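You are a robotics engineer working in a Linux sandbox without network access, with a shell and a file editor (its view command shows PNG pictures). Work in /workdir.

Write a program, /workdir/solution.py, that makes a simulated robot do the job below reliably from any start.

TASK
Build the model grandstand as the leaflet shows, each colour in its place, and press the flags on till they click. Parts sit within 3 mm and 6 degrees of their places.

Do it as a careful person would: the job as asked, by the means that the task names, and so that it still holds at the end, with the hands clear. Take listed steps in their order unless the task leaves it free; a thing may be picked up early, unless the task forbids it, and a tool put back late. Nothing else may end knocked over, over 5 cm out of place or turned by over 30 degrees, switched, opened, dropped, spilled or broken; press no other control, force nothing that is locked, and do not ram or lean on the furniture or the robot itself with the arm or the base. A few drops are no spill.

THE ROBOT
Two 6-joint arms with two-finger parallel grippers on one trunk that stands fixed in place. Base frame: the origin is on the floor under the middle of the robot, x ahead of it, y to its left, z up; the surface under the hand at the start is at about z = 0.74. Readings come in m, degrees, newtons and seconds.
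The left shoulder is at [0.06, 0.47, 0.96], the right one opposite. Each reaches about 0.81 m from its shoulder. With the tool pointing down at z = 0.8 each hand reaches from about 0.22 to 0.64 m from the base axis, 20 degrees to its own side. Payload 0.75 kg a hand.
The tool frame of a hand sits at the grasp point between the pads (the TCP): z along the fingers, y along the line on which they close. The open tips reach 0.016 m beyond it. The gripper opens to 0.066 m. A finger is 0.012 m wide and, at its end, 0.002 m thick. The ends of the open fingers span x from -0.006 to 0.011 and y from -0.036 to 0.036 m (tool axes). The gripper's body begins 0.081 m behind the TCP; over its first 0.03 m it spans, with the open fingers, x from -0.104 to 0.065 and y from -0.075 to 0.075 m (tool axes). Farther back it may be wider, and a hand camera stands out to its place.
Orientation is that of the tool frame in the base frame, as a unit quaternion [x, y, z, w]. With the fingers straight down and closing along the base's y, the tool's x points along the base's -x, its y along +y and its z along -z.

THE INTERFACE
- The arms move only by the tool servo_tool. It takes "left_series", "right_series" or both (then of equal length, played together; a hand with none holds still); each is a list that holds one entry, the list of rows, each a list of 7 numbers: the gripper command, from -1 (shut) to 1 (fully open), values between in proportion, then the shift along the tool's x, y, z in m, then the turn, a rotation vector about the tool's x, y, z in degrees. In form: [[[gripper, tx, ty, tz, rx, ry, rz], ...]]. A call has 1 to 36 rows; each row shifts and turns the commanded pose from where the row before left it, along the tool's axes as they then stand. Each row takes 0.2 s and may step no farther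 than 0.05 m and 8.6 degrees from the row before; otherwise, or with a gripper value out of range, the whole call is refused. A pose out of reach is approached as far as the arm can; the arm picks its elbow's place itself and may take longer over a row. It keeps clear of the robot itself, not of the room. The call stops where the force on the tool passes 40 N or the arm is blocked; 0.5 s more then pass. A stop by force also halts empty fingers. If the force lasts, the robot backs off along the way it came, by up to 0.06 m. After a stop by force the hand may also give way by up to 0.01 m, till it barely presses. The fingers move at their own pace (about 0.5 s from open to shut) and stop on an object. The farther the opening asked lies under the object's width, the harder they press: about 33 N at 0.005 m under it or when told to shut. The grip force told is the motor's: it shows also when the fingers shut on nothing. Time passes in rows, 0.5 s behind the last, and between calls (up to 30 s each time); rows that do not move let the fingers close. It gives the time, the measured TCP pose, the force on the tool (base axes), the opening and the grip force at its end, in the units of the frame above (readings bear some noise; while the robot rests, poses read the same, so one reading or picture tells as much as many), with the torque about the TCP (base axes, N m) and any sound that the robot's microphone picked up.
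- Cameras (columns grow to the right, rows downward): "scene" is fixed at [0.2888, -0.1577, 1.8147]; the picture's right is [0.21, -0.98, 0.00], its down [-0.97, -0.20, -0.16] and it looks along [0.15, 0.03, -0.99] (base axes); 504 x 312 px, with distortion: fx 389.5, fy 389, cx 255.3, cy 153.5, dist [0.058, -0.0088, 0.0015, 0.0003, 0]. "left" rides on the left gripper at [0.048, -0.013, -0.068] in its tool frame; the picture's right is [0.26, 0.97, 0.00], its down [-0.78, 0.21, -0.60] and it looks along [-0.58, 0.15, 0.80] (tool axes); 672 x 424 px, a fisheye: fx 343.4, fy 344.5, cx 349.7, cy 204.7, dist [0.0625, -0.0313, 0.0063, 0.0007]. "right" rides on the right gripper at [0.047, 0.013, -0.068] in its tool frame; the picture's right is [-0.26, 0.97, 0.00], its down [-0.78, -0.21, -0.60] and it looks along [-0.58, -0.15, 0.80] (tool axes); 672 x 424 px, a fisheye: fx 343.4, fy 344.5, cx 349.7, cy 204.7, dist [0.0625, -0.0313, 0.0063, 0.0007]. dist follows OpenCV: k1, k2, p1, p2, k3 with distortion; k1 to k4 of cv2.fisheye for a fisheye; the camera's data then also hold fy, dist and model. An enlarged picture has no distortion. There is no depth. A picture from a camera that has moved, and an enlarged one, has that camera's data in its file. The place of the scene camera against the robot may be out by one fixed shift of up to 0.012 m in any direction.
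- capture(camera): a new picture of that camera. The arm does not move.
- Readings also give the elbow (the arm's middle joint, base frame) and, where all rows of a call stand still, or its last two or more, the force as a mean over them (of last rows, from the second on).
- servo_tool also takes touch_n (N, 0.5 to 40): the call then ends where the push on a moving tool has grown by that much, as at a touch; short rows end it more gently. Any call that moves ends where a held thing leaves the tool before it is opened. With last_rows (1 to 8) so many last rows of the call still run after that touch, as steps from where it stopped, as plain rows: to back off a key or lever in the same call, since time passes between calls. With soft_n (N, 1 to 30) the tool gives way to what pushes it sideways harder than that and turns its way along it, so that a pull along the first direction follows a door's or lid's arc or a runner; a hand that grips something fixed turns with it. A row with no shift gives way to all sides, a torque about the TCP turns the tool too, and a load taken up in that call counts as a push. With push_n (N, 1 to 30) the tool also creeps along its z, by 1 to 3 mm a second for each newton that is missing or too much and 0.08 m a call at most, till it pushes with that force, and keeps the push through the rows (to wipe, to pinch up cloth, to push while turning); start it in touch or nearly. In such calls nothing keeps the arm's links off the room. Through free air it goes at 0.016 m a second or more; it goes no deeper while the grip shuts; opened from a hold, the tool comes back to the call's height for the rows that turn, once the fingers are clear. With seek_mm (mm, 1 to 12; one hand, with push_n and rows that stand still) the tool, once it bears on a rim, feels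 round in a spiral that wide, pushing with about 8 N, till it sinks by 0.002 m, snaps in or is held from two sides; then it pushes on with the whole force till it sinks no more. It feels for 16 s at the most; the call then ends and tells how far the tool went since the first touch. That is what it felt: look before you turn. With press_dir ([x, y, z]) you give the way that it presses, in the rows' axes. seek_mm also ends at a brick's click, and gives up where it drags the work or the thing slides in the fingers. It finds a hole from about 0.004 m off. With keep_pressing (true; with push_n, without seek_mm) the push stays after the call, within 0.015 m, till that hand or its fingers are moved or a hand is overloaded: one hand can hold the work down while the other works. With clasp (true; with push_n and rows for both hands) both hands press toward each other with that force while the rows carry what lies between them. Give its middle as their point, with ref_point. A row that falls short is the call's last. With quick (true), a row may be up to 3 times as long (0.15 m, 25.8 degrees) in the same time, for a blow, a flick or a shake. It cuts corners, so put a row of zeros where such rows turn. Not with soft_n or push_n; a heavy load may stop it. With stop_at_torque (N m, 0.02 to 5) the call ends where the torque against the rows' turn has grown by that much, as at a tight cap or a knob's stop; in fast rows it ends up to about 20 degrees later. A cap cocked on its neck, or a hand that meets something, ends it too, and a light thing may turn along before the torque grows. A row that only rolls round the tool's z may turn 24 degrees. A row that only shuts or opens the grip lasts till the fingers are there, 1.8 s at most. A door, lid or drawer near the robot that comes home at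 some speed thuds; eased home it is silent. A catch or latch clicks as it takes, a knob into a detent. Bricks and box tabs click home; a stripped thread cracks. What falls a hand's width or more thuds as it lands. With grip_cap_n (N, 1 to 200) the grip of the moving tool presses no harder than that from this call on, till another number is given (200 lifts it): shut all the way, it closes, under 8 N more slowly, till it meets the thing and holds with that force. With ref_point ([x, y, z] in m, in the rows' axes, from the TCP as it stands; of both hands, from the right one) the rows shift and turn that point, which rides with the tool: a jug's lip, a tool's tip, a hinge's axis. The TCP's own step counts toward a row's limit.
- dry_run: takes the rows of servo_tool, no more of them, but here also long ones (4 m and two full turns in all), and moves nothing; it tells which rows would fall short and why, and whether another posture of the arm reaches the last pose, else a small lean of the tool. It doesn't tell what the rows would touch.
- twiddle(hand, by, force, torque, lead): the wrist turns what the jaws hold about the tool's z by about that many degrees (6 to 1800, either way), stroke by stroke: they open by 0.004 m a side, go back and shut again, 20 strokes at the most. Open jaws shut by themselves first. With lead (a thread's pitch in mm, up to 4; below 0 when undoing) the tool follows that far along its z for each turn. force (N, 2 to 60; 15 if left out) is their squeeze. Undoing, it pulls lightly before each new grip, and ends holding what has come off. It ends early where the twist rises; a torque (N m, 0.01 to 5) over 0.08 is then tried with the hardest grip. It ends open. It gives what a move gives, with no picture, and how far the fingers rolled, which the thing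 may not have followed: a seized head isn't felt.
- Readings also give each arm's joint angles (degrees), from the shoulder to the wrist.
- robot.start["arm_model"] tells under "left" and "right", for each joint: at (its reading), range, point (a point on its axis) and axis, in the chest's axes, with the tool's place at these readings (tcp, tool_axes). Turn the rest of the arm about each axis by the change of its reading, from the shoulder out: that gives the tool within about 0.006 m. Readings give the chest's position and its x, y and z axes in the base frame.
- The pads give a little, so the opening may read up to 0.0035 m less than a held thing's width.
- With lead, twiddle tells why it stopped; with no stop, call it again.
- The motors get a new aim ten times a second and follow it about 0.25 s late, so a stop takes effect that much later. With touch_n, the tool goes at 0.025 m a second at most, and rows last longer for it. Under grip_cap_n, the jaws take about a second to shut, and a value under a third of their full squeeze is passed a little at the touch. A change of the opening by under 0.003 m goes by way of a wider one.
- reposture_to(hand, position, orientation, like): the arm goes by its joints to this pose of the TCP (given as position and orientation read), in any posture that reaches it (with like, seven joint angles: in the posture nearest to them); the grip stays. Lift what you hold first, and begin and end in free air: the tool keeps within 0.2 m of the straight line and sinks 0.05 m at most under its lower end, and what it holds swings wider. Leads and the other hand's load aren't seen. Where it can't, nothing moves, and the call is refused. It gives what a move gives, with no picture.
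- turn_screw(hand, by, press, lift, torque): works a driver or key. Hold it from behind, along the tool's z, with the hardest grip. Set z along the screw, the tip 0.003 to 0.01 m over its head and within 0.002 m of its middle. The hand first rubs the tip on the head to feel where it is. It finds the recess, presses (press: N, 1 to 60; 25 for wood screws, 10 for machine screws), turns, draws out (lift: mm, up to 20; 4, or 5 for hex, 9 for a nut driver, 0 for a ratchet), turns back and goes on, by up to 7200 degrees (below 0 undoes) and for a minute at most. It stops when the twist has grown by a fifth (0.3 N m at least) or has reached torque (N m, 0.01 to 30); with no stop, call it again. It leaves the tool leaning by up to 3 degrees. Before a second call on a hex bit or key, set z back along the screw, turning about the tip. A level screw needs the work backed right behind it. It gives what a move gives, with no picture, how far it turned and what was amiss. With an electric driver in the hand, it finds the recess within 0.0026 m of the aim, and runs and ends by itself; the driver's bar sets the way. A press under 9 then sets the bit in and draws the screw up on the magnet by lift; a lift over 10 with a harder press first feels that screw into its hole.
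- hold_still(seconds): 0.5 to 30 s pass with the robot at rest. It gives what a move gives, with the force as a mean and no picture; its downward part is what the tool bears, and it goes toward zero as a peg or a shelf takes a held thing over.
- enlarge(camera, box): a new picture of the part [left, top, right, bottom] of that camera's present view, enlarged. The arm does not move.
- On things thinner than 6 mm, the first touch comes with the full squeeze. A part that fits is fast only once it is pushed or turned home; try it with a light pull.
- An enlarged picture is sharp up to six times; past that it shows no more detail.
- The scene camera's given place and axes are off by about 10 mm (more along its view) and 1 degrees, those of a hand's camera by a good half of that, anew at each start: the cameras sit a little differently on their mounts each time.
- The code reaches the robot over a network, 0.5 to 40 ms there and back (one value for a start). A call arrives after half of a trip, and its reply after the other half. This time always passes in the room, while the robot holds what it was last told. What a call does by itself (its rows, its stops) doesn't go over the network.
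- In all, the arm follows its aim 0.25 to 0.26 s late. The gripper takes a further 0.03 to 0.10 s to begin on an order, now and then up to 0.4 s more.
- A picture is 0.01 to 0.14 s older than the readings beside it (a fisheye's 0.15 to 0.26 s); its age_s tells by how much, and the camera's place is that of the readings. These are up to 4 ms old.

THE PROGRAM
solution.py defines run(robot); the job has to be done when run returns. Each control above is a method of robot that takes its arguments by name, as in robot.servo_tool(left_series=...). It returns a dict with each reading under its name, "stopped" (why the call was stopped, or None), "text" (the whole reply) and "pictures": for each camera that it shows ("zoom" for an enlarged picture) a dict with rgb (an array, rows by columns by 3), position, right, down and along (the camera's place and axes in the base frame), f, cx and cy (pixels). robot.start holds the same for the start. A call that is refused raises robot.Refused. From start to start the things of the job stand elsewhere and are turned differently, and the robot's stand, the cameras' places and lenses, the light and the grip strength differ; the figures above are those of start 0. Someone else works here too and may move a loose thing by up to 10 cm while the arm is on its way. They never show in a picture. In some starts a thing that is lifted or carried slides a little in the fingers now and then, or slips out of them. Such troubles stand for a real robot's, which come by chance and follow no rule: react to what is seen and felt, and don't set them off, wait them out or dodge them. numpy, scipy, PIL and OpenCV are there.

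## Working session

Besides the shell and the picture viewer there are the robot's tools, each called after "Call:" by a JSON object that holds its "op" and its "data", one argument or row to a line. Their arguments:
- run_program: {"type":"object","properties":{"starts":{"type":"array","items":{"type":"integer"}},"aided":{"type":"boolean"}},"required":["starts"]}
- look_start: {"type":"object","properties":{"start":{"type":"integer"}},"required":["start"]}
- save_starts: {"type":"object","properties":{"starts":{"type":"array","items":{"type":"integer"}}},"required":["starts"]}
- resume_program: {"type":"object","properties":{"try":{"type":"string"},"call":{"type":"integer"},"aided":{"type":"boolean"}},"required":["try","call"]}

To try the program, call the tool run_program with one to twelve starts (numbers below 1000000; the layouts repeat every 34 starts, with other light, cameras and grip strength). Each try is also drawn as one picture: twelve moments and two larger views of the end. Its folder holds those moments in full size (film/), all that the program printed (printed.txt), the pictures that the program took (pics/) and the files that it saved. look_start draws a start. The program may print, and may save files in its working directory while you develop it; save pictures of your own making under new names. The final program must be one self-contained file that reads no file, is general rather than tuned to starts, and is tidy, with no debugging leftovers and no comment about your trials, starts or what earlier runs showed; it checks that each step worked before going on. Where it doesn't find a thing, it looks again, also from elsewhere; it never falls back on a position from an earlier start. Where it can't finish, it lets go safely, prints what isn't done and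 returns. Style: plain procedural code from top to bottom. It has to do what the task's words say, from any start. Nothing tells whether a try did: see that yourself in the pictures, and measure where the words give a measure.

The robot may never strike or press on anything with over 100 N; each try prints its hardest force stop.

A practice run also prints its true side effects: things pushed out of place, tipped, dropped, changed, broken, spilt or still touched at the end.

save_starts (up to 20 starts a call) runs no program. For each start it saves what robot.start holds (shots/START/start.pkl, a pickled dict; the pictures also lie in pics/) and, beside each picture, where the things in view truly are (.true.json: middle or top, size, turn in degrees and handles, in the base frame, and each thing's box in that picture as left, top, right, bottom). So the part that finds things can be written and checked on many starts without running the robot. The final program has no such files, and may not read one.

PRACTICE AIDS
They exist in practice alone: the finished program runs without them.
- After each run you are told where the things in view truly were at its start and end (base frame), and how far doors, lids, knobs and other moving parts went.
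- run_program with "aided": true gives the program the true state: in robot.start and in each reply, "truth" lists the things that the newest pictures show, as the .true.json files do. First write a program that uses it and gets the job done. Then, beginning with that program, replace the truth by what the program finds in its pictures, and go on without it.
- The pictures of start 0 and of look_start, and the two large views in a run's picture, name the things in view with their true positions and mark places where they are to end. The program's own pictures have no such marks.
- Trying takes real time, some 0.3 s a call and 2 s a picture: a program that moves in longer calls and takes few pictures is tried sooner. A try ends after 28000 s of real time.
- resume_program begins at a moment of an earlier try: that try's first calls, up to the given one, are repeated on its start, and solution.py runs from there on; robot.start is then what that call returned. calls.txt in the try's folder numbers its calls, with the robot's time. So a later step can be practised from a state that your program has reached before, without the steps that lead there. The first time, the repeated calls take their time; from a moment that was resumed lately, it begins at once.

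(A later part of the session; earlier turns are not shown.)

```bash
cd /workdir && ls && wc -l src/*.py && cat mk.sh && cat src/h_find.py
```

```text
dev
mk.sh
mm.py
montage.py
old
pics
runs
shots
solution.py
src
start0
   274 src/a_geom.py
   180 src/b_fit.py
   108 src/c_arm.py
   179 src/d_parts.py
   325 src/e_world.py
   131 src/f_room.py
   109 src/g_move.py
   269 src/h_find.py
   206 src/h_hunt.py
   254 src/i_plan.py
   433 src/j_job.py
  2468 total
#!/bin/sh
# mk.sh            -> final file;  mk.sh dev [experiment] -> with logging
cd /workdir
if [ "$1" = dev ]; then cat src/*.py dev/z_log.py $2 > solution.py; else cat src/*.py > solution.py; fi
python -c "import ast;ast.parse(open('/workdir/solution.py').read())" && wc -l solution.py


# ---------------------------------------------------------------- finding things by their paint

PAINTS = dict(  # log(red / green) and log(blue / green) against the base plate, and the range of brightness
    mat=(-0.23, 0.17, 0.25, 0.85), wood=(0.19, -0.27, 0.35, 2), white=(0, 0.01, 0.55, 2), navy=(-0.09, 0.19, 0.05, 0.38),
    red=(0.68, -0.02, 0.3, 2), blue=(-0.32, 0.46, 0.4, 2), teal=(-0.41, 0.03, 0.2, 0.85), green=(-0.5, -0.37, 0.2, 1),
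    yellow=(0.18, -0.82, 0.25, 2), orange=(0.52, -0.53, 0.3, 2))


def tints(rgb):
    """For each pixel log(red / green), log(blue / green) and the log of its brightness."""
    logs = np.log(rgb + 6)
    return np.stack([logs[..., 0] - logs[..., 1], logs[..., 2] - logs[..., 1], logs.max(-1)], -1)


def from_above(view, T, half, step):
    """The picture laid onto the plane z = 0 of the pose T, out to `half` along x and y, and where it shows."""
    pic, camera, blockers = view
    xs, ys = (np.arange(-round(h / step), round(h / step) + 1) * step for h in half)
    points = moved(T, np.stack(np.meshgrid(xs, ys, [0.0], indexing="ij"), -1)[:, :, 0])
    uv = to_pixels(pic, moved(inv(camera), points))
    shows = in_picture(pic, uv, 2)
    shows[shows] = ~shaded(blockers, camera[:3, 3], points[shows] + 2 * MM * UP, 1.5 * MM)
    return tints(sample(smooth(pic), uv)), shows, points


def find_kit(world, arm):
    """Looks for the light base plate on the blue mat. Gives whether it was found."""
    kit, step = world["kit"], 4 * MM
    pic = take_picture(world, arm)
    if not observe_fingers(world, arm, pic):
        return False
    level = pose((0.47, 0, TABLE_TOP - TABLE * MM))
    tint, shows, points = from_above(view_of(world, pic, kit), level, (0.4, 0.5), step)
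    mat = np.clip((tint[..., 1] - tint[..., 0] - 0.1) * 6, 0, 1)
    plate = np.clip((0.33 - np.abs(tint[..., 1] - tint[..., 0] + 0.1)) * 8, 0, 1) * np.clip((tint[..., 2] - 4.4) * 4, 0, 1)
    maps = (np.dstack([plate, mat]) * shows[..., None]).astype(np.float32)
    grid, found = np.stack(np.mgrid[-48:49, -48:49], -1) * step, []
    for yaw in range(-45, 46, 5):
        beyond = (np.abs(grid @ about(2, yaw)[:2, :2]) - (0.066, 0.126)).max(-1)
        masks = np.dstack([beyond < 0, (beyond > 0) & (beyond < 0.04)])
        scores = cv2.filter2D(maps[..., 0], -1, masks[..., 0] / masks[..., 0].sum())
        scores *= cv2.filter2D(maps[..., 1], -1, masks[..., 1] / masks[..., 1].sum())
        found.append((scores.max(), yaw, points.reshape(-1, 3)[scores.argmax()]))
    _, yaw, middle = max(found, key=lambda f: f[0])
    assume(world, kit, None, pose(middle, (0, 0, yaw)), spread((100, 100, 2), (0.05, 0.05, 10)))
    result = match(world, world["plate"], pic, spread((8, 8, 15), (2.5, 2.5, 3)))
    kit["known"] = result["score"] > 0.55 and result["count"] > 150
    if kit["known"]:
        learn(world, world["plate"], arm["camera"], result)
    return kit["known"]


def look(world, arm):
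    """A whole picture, in which the kit shows the camera where it is, and what the bare plate's white is like."""
    pic = take_picture(world, arm)
    observe_kit(world, pic)
    tint, shows, _ = from_above(view_of(world, pic, world["plate"]), place(world["plate"]), (0.045, 0.12), 5 * MM)
    if shows.sum() > 150 and not any(part["built"] for part in world["parts"]):
        arm["camera"]["white"] = 0.4 * arm["camera"]["white"] + 0.6 * np.median(tint[shows], 0)
    return pic


def find_leaflet(world, arm):
    """Measures where the leaflet stands behind the mat, so that the arms keep off it."""
    leaflet, pic = world["leaflet"], look(world, arm)
    view, usual = view_of(world, pic, leaflet), leaflet["local"]
    doubt = spread_about(poses(usual[:3, :3].T, 0), (12, 12, 1), (0.1, 0.7, 4))
    best = max((fit(view, leaflet["shape"], place(world["kit"]) @ pose((0, y, 0)) @ usual, doubt)
                for y in np.arange(-0.1, 0.11, 0.02)), key=lambda result: result["score"])
    if best["score"] > 0.5:
        leaflet["local"] = inv(place(world["kit"])) @ best["pose"]


def get_bearings(world):
    """Finds the kit, and shows it to each camera in several postures, which tells the errors of the arms."""
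    for arm in world["arms"]:
        travel(world, arm, home(arm))
    for arm, y in itertools.product(world["arms"][::-1], (0.1, 0.2, 0.0)):
        if not world["kit"]["known"]:
            travel(world, arm, aimed((0.40, -y * arm["side"], 1.04), 0, -10))
            find_kit(world, arm)
    need(world["kit"]["known"], "the base plate is not to be seen")
    for arm in world["arms"][::-1]:
        side, fingers_seen = arm["side"], False
        for x, y, z, yaw, tilt in ((-0.05, 0.08, 0.24, 0, 0), (-0.03, 0.07, 0.17, 35, 15), (0, 0.08, 0.16, 90, 20),
                                   (-0.06, 0.1, 0.16, -30, 5), (-0.1, 0.05, 0.14, 20, 40)):
            T = aimed(moved(place(world["kit"]), (x, -y * side, z)), yaw * side, tilt)
            for _ in range(30):
                if joints_for(arm, T)[1] < 8:
                    T = pose(0.01 * unit(arm["shoulder"] - T[:3, 3]) * (1, 1, 0)) @ T
            travel(world, arm, T)
            fingers_seen = fingers_seen or observe_fingers(world, arm, take_picture(world, arm))
            look(world, arm)
        need(fingers_seen, f"the {arm['name']} camera doesn't show its fingers")
        if arm["name"] == "right":
            find_leaflet(world, arm)
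        travel(world, arm, home(arm))


def go_and_see(world, arm, points, distance, slopes, solids=(), across=()):
    """Takes the arm to where its camera sees the points well. Gives whether it could."""
    views, _ = viewpoints(world, arm, points, distance, slopes, surroundings(world, arm) + list(solids), across)
    for T in views[:40:8]:
        way = route(world, arm, T)
        if way is not None:
            drive(world, arm, way)
            set_fingers(world, arm, OPEN)
            return True
    return False


def on_table(world, pic, part, T, half, step):
    """The same, leaving out what is known to be something else and what lies beyond the table."""
    view = view_of(world, pic, part)
    tint, shows, points = from_above(view, T, half, step)
    eye, at = moved(inv(place(world["kit"])), view[1][:3, 3]), moved(inv(place(world["kit"])), points)
    at = eye + (at - eye) * (TABLE * MM - eye[2]) / (at[..., 2:] - eye[2])
    shows &= (at[..., 0] > -0.222) & (np.abs(at[..., 1]) < 0.595)
    white = [s for s in view[2] if s["paint"] in ("white", "any") and s["corners"][:, 2].max() > T[2, 3] + 1.5 * MM]
    shows[shows] = ~shaded(white, view[1][:3, 3], moved(place(world["kit"]), at[shows]), 3 * MM)
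    return tint, shows, points


def paint_maps(tint, camera, paints):
    """How much each pixel looks like each of the paints rather than like any other, from -1 to 1."""
    tint, off = tint - camera["white"].astype(np.float32), {}
    for paint, (red, blue, darkest, lightest) in PAINTS.items():
        colour = np.hypot(tint[..., 0] - red, tint[..., 1] - blue) / (0.12 + 0.22 * norm((red, blue)))
        shade = np.maximum(np.log(darkest) - tint[..., 2], tint[..., 2] - np.log(lightest)).clip(0) / 0.25
        off[paint] = np.hypot(colour, shade)
    return np.dstack([np.clip(np.min([off[k] for k in off if k not in (paint, "teal")], 0).clip(0, 3) - off[paint], -1, 1)
                      for paint in paints]).astype(np.float32)


def paints_of(part):
    """A part's own paint and its other one."""
    return [part["paint"], next((paint for paint in part["shape"]["paints"] if paint != "own"), part["paint"])]


def ground(world, point):
    """The height, in the kit's frame, of the plate, the mat or the table under a point of that frame."""
    solids = placed(world["plate"]["shape"]["solids"][0], world["plate"]["local"]), world["kit"]["shape"]["solids"][0]
    return next((s["corners"][:, 2].max() for s in solids if depth_in(s, np.r_[point[:2], s["middle"][2]]) > 0), TABLE * MM)


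def silhouette(shape, T, eye, step, size):
    """How a part at the pose T shows on the plane z = 0: masks of its own paint, its other paint and its rim."""
    label = np.zeros((2 * size + 1, 2 * size + 1), np.uint8)
    for s, paint in sorted(zip(shape["bulk"], shape["paints"]), key=lambda item: -norm(moved(T, item[0]["middle"]) - eye)):
        rays = moved(T, s["corners"]) - eye
        flat = (eye - rays * eye[2] / rays[:, 2:])[:, 1::-1] / step + size
        cv2.fillConvexPoly(label, cv2.convexHull(np.round(flat * 8).astype(np.int32)), 1 + (paint != "own"), shift=3)
    around = (cv2.dilate(label, np.ones((9, 9), np.uint8)) > 0) & (cv2.dilate(label, np.ones((3, 3), np.uint8)) == 0)
    return np.dstack([label == 1, label == 2, -2.5 * around]).astype(np.float32)


def guess_poses(world, pic, part, spot, reach):
    """The poses of a part, lying within reach of a spot in the kit's frame, that best explain the paints in
    the picture: a list of (share of the part's paint seen, pose), and a function that rates any pose so."""
    shape = part["shape"]
    floor = place(world["kit"]) @ pose(np.r_[spot[:2], ground(world, spot)])
    eye, step = moved(inv(floor), place(pic["camera"])[:3, 3]), np.clip(shape["radius"] / 22, 0.8 * MM, 3 * MM)
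    size = int(shape["radius"] * (1 + 1.5 * norm(eye[:2]) / eye[2] * (shape["radius"] < 0.07)) / step) + 6
    tint, shows, _ = on_table(world, pic, part, floor, [size * step + reach] * 2, step)
    maps = paint_maps(tint, pic["camera"], paints_of(part)) * shows[..., None]
    if "flag" in part["name"]:  # the black squares of its cloth count as white
        maps = cv2.morphologyEx(maps, cv2.MORPH_CLOSE, np.ones((5, 5), np.uint8))
    maps = np.dstack([maps * np.float32([1, 0.6]), maps[..., 0].clip(0)])
    found, padded, shifts = [], [fft.next_fast_len(len(maps), True)] * 2, len(maps) - 2 * size
    spectrum = fft.rfft2(np.moveaxis(maps, -1, 0), padded)
    for rest, yaw in itertools.product(shape["rests"], np.arange(0, 360, 15 if shape["radius"] < 0.04 else 6)):
        T = poses(about(2, yaw), 0) @ rest
        masks = silhouette(shape, T, eye, step, size)
        scores = fft.irfft2((spectrum * fft.rfft2(np.moveaxis(masks, -1, 0), padded).conj()).sum(0), padded)[:shifts, :shifts]
        shift = (np.array(np.unravel_index(scores.argmax(), scores.shape)) - len(scores) // 2) * step
        found.append((scores.max() * (1 + 0.15 * (T[2, 2] > 0.9)), masks[..., :2].sum(), floor @ poses(np.eye(3), np.r_[shift, 0]) @ T))
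    area, best = np.mean([f[1] for f in found]), []
    for score, _, T in sorted(found, key=lambda f: -f[0])[:40]:
        if len(best) < 6 and all(norm(turn_of(inv(T) @ other @ pose(turn=(0, 0, turn)))) > 40 for _, other in best for turn in shape["turns"]):
            best.append((score / area, T))
    return best, lambda T: (maps * silhouette(shape, inv(floor) @ T, eye, step, len(maps) // 2)).sum() / area


def find_cloth(world, pic, part):
    """A flag's foot and pole look the same from all sides: turns it about the pole till its cloth fits too.
    Gives whether that changes much."""
    view, shape, before = view_of(world, pic, part), part["shape"], place(part)
    Ts = [fit(view, shape, before @ pose(turn=(0, 0, turn)), spread(0.3, (0.5, 0.5, 8)))["pose"] for turn in range(0, 360, 20)]
    merits = [explained(view, shape, T) for T in Ts]
    turn = turn_of(inv(before) @ Ts[np.argmax(merits)])[2]
    turned = abs(turn) > 8 and max(merits) > merits[0] + 0.15 * abs(merits[0])
    if turned:
        assume(world, part, part["parent"], part["local"] @ pose(turn=(0, 0, turn)), spread(1.5, 2))
        observe(world, part, [pic])
    return turned


def pin_down(world, pic, part, spot, reach):
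    """Finds the pose of a part near a spot by its paints and its edges. Gives whether it is there."""
    shape, view, kit = part["shape"], view_of(world, pic, part), place(world["kit"])
    guesses, rate = guess_poses(world, pic, part, spot, reach)
    fits, long, slim = [], shape["radius"] > 0.04, np.ptp(shape["corners"], axis=0) > 1.9 * shape["radius"]
    for share, T in guesses:
        if share > max(0.05, guesses[0][0] - 0.3):
            level = poses((inv(T) @ kit)[:3, :3], shape["middle"])
            doubt = spread_about(pose(shape["middle"]), 3 + 5 * slim, 2.5 + 7.5 * slim) if long else spread_about(level, (3, 3, 2), 7)
            result = fit(view, shape, T, doubt)
            fits.append(dict(result, doubt=doubt, painted=rate(result["pose"]), explains=explained(view, shape, result["pose"])))
    most = max([result["explains"] for result in fits] + [50])
    best = max(fits, default=None, key=lambda r: r["explains"] / most + 0.5 * r["painted"] - 0.005 * r["strain"] + 0.1 * r["pose"][2, 2])
    if not best or best["count"] < 60 or best["painted"] < (0.42 if long else 0.08):
        return False
    if best["score"] < (0.6 if "flag" in part["name"] else max(0.42, 0.56 - 0.5 * best["painted"])):
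        return False
    assume(world, part, world["kit"], inv(kit) @ best["pose"], best["doubt"])
    part["known"] = True
    learn(world, part, pic["camera"], match(world, part, pic, spread(0.1, 0.1)))
    if "flag" in part["name"]:
        find_cloth(world, pic, part)
    return True


def blobs(paint, radius):
    """How much each pixel of a paint map stands out as a blob of about this radius, rather than as a line or an area."""
    blurred = cv2.GaussianBlur(paint, (0, 0), 0.2 * radius)
    shifts = np.round(1.1 * radius * about(2, np.arange(0, 180, 10.0))[:, :2, 0]).astype(int)
    lines = np.max([np.minimum(np.roll(blurred, shift, (0, 1)), np.roll(blurred, -shift, (0, 1))) for shift in shifts], 0)
    return blurred - np.maximum(lines, cv2.GaussianBlur(paint, (0, 0), 0.6 * radius))


def spot_parts(world, arm, parts):
    """Looks for the parts, the large ones first, in what the arm's camera shows from where it is."""
    pic, kit, step = look(world, arm), place(world["kit"]), 2 * MM
    for part in sorted(parts, key=lambda part: -part["shape"]["radius"]):
        radius = part["shape"]["radius"]
        tint, shows, points = on_table(world, pic, part, kit @ pose((0.02, 0, (MAT + 6) * MM)), (0.25, 0.59), step)
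        peaks = blobs(paint_maps(tint, arm["camera"], [part["paint"]])[..., 0].clip(0) * shows, radius / step)
        for _ in range(4):
            spot, peak = points.reshape(-1, 3)[peaks.argmax()], peaks.max()
            if peak < 0.08 or part["known"]:
                break
            peaks[np.linalg.norm(points - spot, axis=-1) < radius] = 0
            share, T = guess_poses(world, pic, part, moved(inv(kit), spot), 0.7 * radius)[0][0]
            if share > (0.45 if radius > 0.04 else 0.08 - 0.35 * peak):
                middle = moved(T, part["shape"]["middle"])
                close = take_picture(world, arm, middle, 1.1 * radius + 15 * MM)
                if not pin_down(world, close, part, moved(inv(kit), middle), (28 if "flag" in part["name"] else 12) * MM):
                    part["hints"].append(moved(inv(kit), middle))
            elif share > 0.25:
                part["hints"].append(moved(inv(kit), spot))


def survey(world, wanted):
    """Looks over the table, from ever new sides, till the wanted parts and all other loose ones are found."""
    patches = (("right", (-210, -70), (-230, 60)), ("left", (-210, 130), (140, 420)), ("right", (-210, -30), (-540, -200)),
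               ("right", (0, 190), (-520, -160)), ("left", (-210, 130), (-120, 140)))
    sights = [[] for _ in patches]
    for distance in (0.36, 0.3, 0.25):
        for (name, xs, ys), before in zip(patches, sights):
            missing = [part for part in world["parts"] if not part["known"]]
            if not any(part is each for part in missing for each in wanted):
                return
            arm = world["arms"][name == "right"]
            points = moved(place(world["kit"]), np.array(list(itertools.product(np.linspace(*xs, 5), np.linspace(*ys, 7), [MAT + 15]))) * MM)
            if go_and_see(world, arm, points, distance, (75, 88, 60, 48), [], before):
                before.append(unit(points.mean(0) - place(arm["camera"])[:3, 3]))
                spot_parts(world, arm, missing)
```

```bash
cd /workdir && cat src/b_fit.py && cat dev/t_pin3.py dev/t_pin2.py dev/env.py
```

```text
# ---------------------------------------------------------------- fitting models to pictures

WAYS = 12


def smooth(pic):
    if "smooth" not in pic:
        pic["smooth"] = cv2.GaussianBlur(pic["rgb"].astype(np.float32), (0, 0), 0.8)
    return pic["smooth"]


def edge_maps(pic, level):
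    """How much each pixel, or its neighbourhood of 2 ** level pixels, looks like an edge of each direction."""
    maps = pic.setdefault("edge maps", {})
    if not maps:
        image = cv2.GaussianBlur(smooth(pic), (0, 0), 0.7)
        gx, gy = cv2.Sobel(image, -1, 1, 0, scale=0.125), cv2.Sobel(image, -1, 0, 1, scale=0.125)
        ones = np.ones((1, 3), np.float32)
        xx, yy, xy = cv2.transform(gx * gx, ones), cv2.transform(gy * gy, ones), cv2.transform(gx * gy, ones)
        size, angle = cv2.cartToPolar(xx - yy, 2 * xy)
        size = size / (size + np.float32(30))
        cos, sin = size * np.cos(angle), size * np.sin(angle)
        full = []
        for k in range(WAYS):
            c, s = np.float32(np.cos(2 * np.pi * k / WAYS)), np.float32(np.sin(2 * np.pi * k / WAYS))
            full.append(np.clip((cos * c + sin * s - 0.6 * size) * 640, 0, 255).astype(np.uint8))
        maps[0] = np.array(full)
    if level not in maps:
        finer = edge_maps(pic, level - 1)
        wide = [cv2.addWeighted(cv2.dilate(m, np.ones((3, 3), np.uint8)), 0.6, m, 0.4, 0) for m in finer]
        maps[level] = np.array([cv2.pyrDown(m) for m in wide])
    return maps[level]


def darkness(pic, level=0):
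    maps = pic.setdefault("dark maps", {})
    if level not in maps:
        maps[level] = cv2.pyrDown(darkness(pic, level - 1)) if level else np.clip(np.log(110 / (smooth(pic).max(-1) + 5)), 0, 1)
    return maps[level]


def thinned(ids, most):
    return ids[np.linspace(0, len(ids) - 1, min(len(ids), most)).astype(int)], max(1, len(ids) / most)


def visible_edges(view, model, T, most):
    """The edge points that show in the view (picture, camera pose, solids in the way) if the model has the pose T,
    which of them lie on its contour, and the length of edge that each stands for."""
    pic, camera, blockers = view
    eye = moved(inv(T), camera[:3, 3])
    to_eye = unit(eye - model["at"])
    f1, f2 = np.sum(to_eye * model["n1"], 1), np.sum(to_eye * model["n2"], 1)
    contour = (f1 > 0) != (f2 > 0)
    P = moved(inv(camera) @ T, model["at"])
    shows = contour | (model["crease"] & (np.minimum(f1, f2) > 0.12))
    shows &= (P[:, 2] > 0.01) & in_picture(pic, to_pixels(pic, P), 3) & (np.abs(np.sum(to_eye * model["way"], 1)) < 0.97)
    ids, thinning = thinned(np.flatnonzero(shows), 3 * most)
    ids = ids[~shaded(model["solids"], eye, model["at"][ids], -0.1 * MM)]
    ids = ids[~shaded(blockers, camera[:3, 3], moved(T, model["at"][ids] + 1.5 * MM * to_eye[ids]))]
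    ids, further = thinned(ids, most)
    return ids, contour[ids], model["length"][ids] * thinning * further


def outline(view, model, T, ids, contour):
    """The pixels of edge points, their outward normals, and how they move with a twist of the model."""
    pic, M = view[0], inv(view[1]) @ T
    at = model["at"][ids]
    P = moved(M, at)
    uv = to_pixels(pic, P)
    D = np.stack([(to_pixels(pic, P + 1e-5 * axis) - uv) / 1e-5 for axis in M[:3, :3].T], -1)
    along = np.einsum("nij,nj->ni", D, model["way"][ids])
    normal = unit(along)[:, ::-1] * (1, -1)
    inward = np.where(contour[:, None], -unit(model["n1"][ids] + model["n2"][ids]), model["dark"][ids])
    normal *= np.where(np.einsum("ni,nij,nj->n", normal, D, inward) > 0, -1, 1)[:, None]
    return dict(uv=uv, normal=normal, J=np.concatenate([D, np.cross(at[:, None], D)], -1), scale=np.linalg.norm(along, axis=1),
                signed=model["dark"][ids].any(1), noise=np.hypot(0.45, 0.1 * MM * pic["f"] / np.linalg.norm(P, axis=1)))


def edge_offsets(pic, seen, reach, black):
    """For each outline point, how far off along its normal the likeliest edge lies, and how clear it is."""
    steps = np.arange(-reach - 1, reach + 1.01, 0.5)
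    line = seen["uv"][:, None] + steps[:, None] * seen["normal"][:, None]
    side = (seen["normal"][:, ::-1] * (1, -1))[:, None]
    profile = sum(sample(smooth(pic), line + k * side) for k in (-1.2, 0, 1.2)) / 3
    change = profile[:, 2:] - profile[:, :-2]
    size = np.where(seen["signed"][:, None] & (change.sum(-1) < 0), 0, np.linalg.norm(change, axis=-1))
    if black:
        dark = sample(darkness(pic), line)
        size *= np.clip(0.5 + 10 * (dark[:, :-2] - dark[:, 2:]), 0.1, 1)
    before, middle, after = size[:, :-2], size[:, 1:-1], size[:, 2:]
    clear = middle ** 2 / (middle ** 2 + 40) * (middle >= before) * (middle > after)
    merit = clear * np.sqrt(middle / (size.max(1, keepdims=True) + 1e-6)) * np.exp(-(steps[2:-2] / reach) ** 2)
    best = merit.argmax(1)
    pick = np.arange(len(best)), best
    shift = 0.25 * (before[pick] - after[pick]) / np.minimum(before[pick] - 2 * middle[pick] + after[pick], -1e-6)
    return steps[2:-2][best] + np.clip(shift, -0.25, 0.25), clear[pick]


def refine(view, model, T, cov, now, reaches, most):
    """Draws the model from the pose `now` onto the nearest edges; T and cov are what was believed before."""
    ids, contour, _ = visible_edges(view, model, now, most)
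    if len(ids) < 12:
        return dict(pose=T, cov=cov, score=0.0, count=len(ids), strain=0.0)
    prior = np.linalg.inv(cov)
    for reach in reaches:
        seen = outline(view, model, now, ids, contour)
        reach = round(reach * max(1, np.median(seen["noise"]) / 0.7))
        offset, clear = edge_offsets(view[0], seen, reach, "black" in model)
        J = np.einsum("ni,nij->nj", seen["normal"], seen["J"])
        gap, x = twist_of(inv(now) @ T), np.zeros(6)
        share = min(0.5, 40 / len(ids)) / seen["noise"] ** 2
        for width in reach * np.array([1, 0.7, 0.5, 0.35, 0.35]):
            w = clear * share / (1 + ((offset - J @ x) / width) ** 2) ** 2
            info = J.T @ (J * w[:, None]) + prior
            x = np.linalg.solve(info, J.T @ (w * offset) + prior @ gap)
        now = now @ from_twist(x)
    match = clear * np.exp(-((offset - J @ x) / (2.2 * seen["noise"])) ** 2)
    gap = twist_of(inv(now) @ T)
    return dict(pose=now, cov=np.linalg.inv(info), score=match.mean(), count=len(ids), strain=gap @ prior @ gap)


def explained(view, model, T):
    """How long the edges of the picture are that the model explains at the pose T, less its own that don't show.
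    Each edge of the picture counts only once, and those of a rare direction count most."""
    ids, contour, length = visible_edges(view, model, T, 500)
    if len(ids) < 12:
        return 0.0
    seen = outline(view, model, T, ids, contour)
    offset, clear = edge_offsets(view[0], seen, 2, False)
    match, length = clear * np.exp(-(offset / (2.2 * seen["noise"])) ** 2), length * seen["scale"]
    normal, span = seen["normal"], 2 * np.median(length)
    at = seen["uv"] + offset[:, None] * normal
    across, along = (np.einsum("ijk,ik->ij", at[:, None] - at, way) for way in (normal, normal[:, ::-1] * (1, -1)))
    parallel = (normal @ normal.T) ** 8
    rivals = (parallel * np.exp(-across ** 2) * np.clip(1 - np.abs(along) / span, 0, 1)) @ (match * length) / span
    return (match / np.maximum(rivals, 1) - 0.5 * (1 - match)) @ (length / (0.15 + parallel @ length / length.sum()))


def search(view, model, T, cov, tries=1500, keep=3):
    """The poses within the prior that best cover edges of the picture, by annealed sampling."""
    ids, contour, _ = visible_edges(view, model, T, 160)
    if len(ids) < 12:
        return []
    pic, seen, root = view[0], outline(view, model, T, ids, contour), np.linalg.cholesky(cov)
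    G = (seen["J"] @ root).reshape(-1, 6)
    gains, axes = np.linalg.eigh(G.T @ G / len(ids))
    gains = np.sqrt(np.maximum(gains, 1e-9))
    if gains.max() < 0.7:
        return []
    root, G = root @ axes, (G @ axes).astype(np.float32)
    way = np.round(np.arctan2(seen["normal"][:, 1], seen["normal"][:, 0]) / np.pi * WAYS).astype(int) % WAYS
    Z = RANDOM.normal(size=(2 * tries, 6))
    for stage, level in enumerate(np.repeat(np.arange(int(np.clip(np.log2(gains.max() / 2), 0, 3)), -1, -1), 2)):
        if stage:
            Z = Z[RANDOM.choice(len(Z), tries, p=chance)]
            Z = Z + RANDOM.normal(size=Z.shape) * np.minimum(2.0 ** level / gains, 0.5) * RANDOM.uniform(0.1, 1, (tries, 1))
        maps = edge_maps(pic, level)
        uv = ((Z.astype(np.float32) @ G.T).reshape(len(Z), -1, 2) + seen["uv"].astype(np.float32)) / 2 ** level
        u, v = np.moveaxis(np.clip((uv + 0.5).astype(int), 0, np.array(maps.shape[:0:-1]) - 1), -1, 0)
        merit = maps[way, v, u].mean(1) / 255 - 0.004 * np.sum(Z * Z, 1)
        if "black" in model:
            dark, out = darkness(pic, level), 1.5 * seen["normal"]
            merit += 2 * (sample(dark, uv - out) - sample(dark, uv + out)).mean(1)
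        chance = 1 / (np.argsort(np.argsort(-merit)) + 0.02 * tries) ** 2
        chance /= chance.sum()
    found = []
    for z in Z[np.argsort(-merit)[:tries // 2]]:
        if len(found) < keep and all(norm((z - other) * gains) > 3 for other in found):
            found.append(z)
    return [T @ from_twist(root @ z) for z in found]


def fit(view, model, T, cov, around=None):
    """The pose of the model, known roughly as T with the covariance cov, that best matches the view."""
    around = cov if around is None else around
    rough = [refine(view, model, T, around, start, (4, 2), 200) for start in [T] + search(view, model, T, around)]
    best = max(rough, key=lambda r: r["score"] - 0.003 * r["strain"])
    return refine(view, model, T, cov, best["pose"], (3, 2, 2), 500)
exec(open('/workdir/dev/env.py').read())
def show(R,i):
    o=[o for o in R.obs if o.get('pin') and o['index']==i][0]
    pic=R.pic(i); w=R.w; part=R.part(o['pin']); shape=part['shape']; view=view_of(w,pic,part); kit=place(w['kit'])
    guesses,rate=guess_poses(w,pic,part,o['spot'],12*MM); ims=[]
    long, slim = shape["radius"] > 0.04, np.ptp(shape["corners"], axis=0) > 1.9 * shape["radius"]
    for k,(share,T) in enumerate(guesses):
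        level=poses((inv(T)@kit)[:3,:3],shape['middle'])
        doubt = spread_about(pose(shape["middle"]), 3 + 5 * slim, 2.5 + 7.5 * slim) if long else spread_about(level, (3, 3, 2), 7)
        r=fit(view,shape,T,doubt); L=inv(kit)@r['pose']
        print(i,'share %.2f'%share,np.round(tw(inv(kit)@T)),'->',np.round(tw(L)),'score %.2f n %d painted %.2f expl %.0f strain %.1f low %.1f'%(r['score'],r['count'],rate(r['pose']),explained(view,shape,r['pose']),r['strain'],moved(L,shape['corners'])[:,2].min()*1000))
        ims.append(draw(pic['rgb'].copy(),view,shape,r['pose'],(0,255,0),most=500))
    return ims
R=Run(int(sys.argv[1]),int(sys.argv[2]))
tile(sum([show(R,int(i)) for i in sys.argv[3:]],[]),3,scale=0.7)
print([r[2,:].round(2) for r in R.part('red row')['shape']['rests']])
exec(open('/workdir/dev/env.py').read())
find_cloth=lambda *a: False
LAST={}
_m=match
def match(*a,**k):
    r=_m(*a,**k); LAST['s']=r['score']; return r
for run in map(int,sys.argv[1:]):
  for d in sorted(glob.glob('/workdir/runs/%03d_start*'%run)):
    s=int(d.split('start')[1])
    if not os.path.exists(d+'/data.pkl'): continue
    R=Run(run,s)
    for o in [o for o in R.obs if o.get('pin') and 'flag' in o['pin']]:
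        line=[]
        for reach in (12,28):
            pic=R.pic(o['index']); part=R.part(o['pin']); t=time.time()
            ok=pin_down(R.w,pic,part,o['spot'],reach*MM)
            line.append('%s %.2f'%(np.round(tw(part['local'])).astype(int).tolist(),LAST['s']) if ok else '-')
        if line!=['-','-']: print(run,s,o['index'],o['ok'],' | '.join(line),'%.1fs'%(time.time()-t),flush=True)
import os,sys,pickle,json,time,glob,types
os.environ['OMP_NUM_THREADS']='1'; os.environ['OPENBLAS_NUM_THREADS']='1'
for _f in sorted(glob.glob('/workdir/src/*.py')): exec(compile(open(_f).read(),_f,'exec'))
exec(open('/workdir/dev/tools.py').read())
np.set_printoptions(precision=2,suppress=True,linewidth=170)
```

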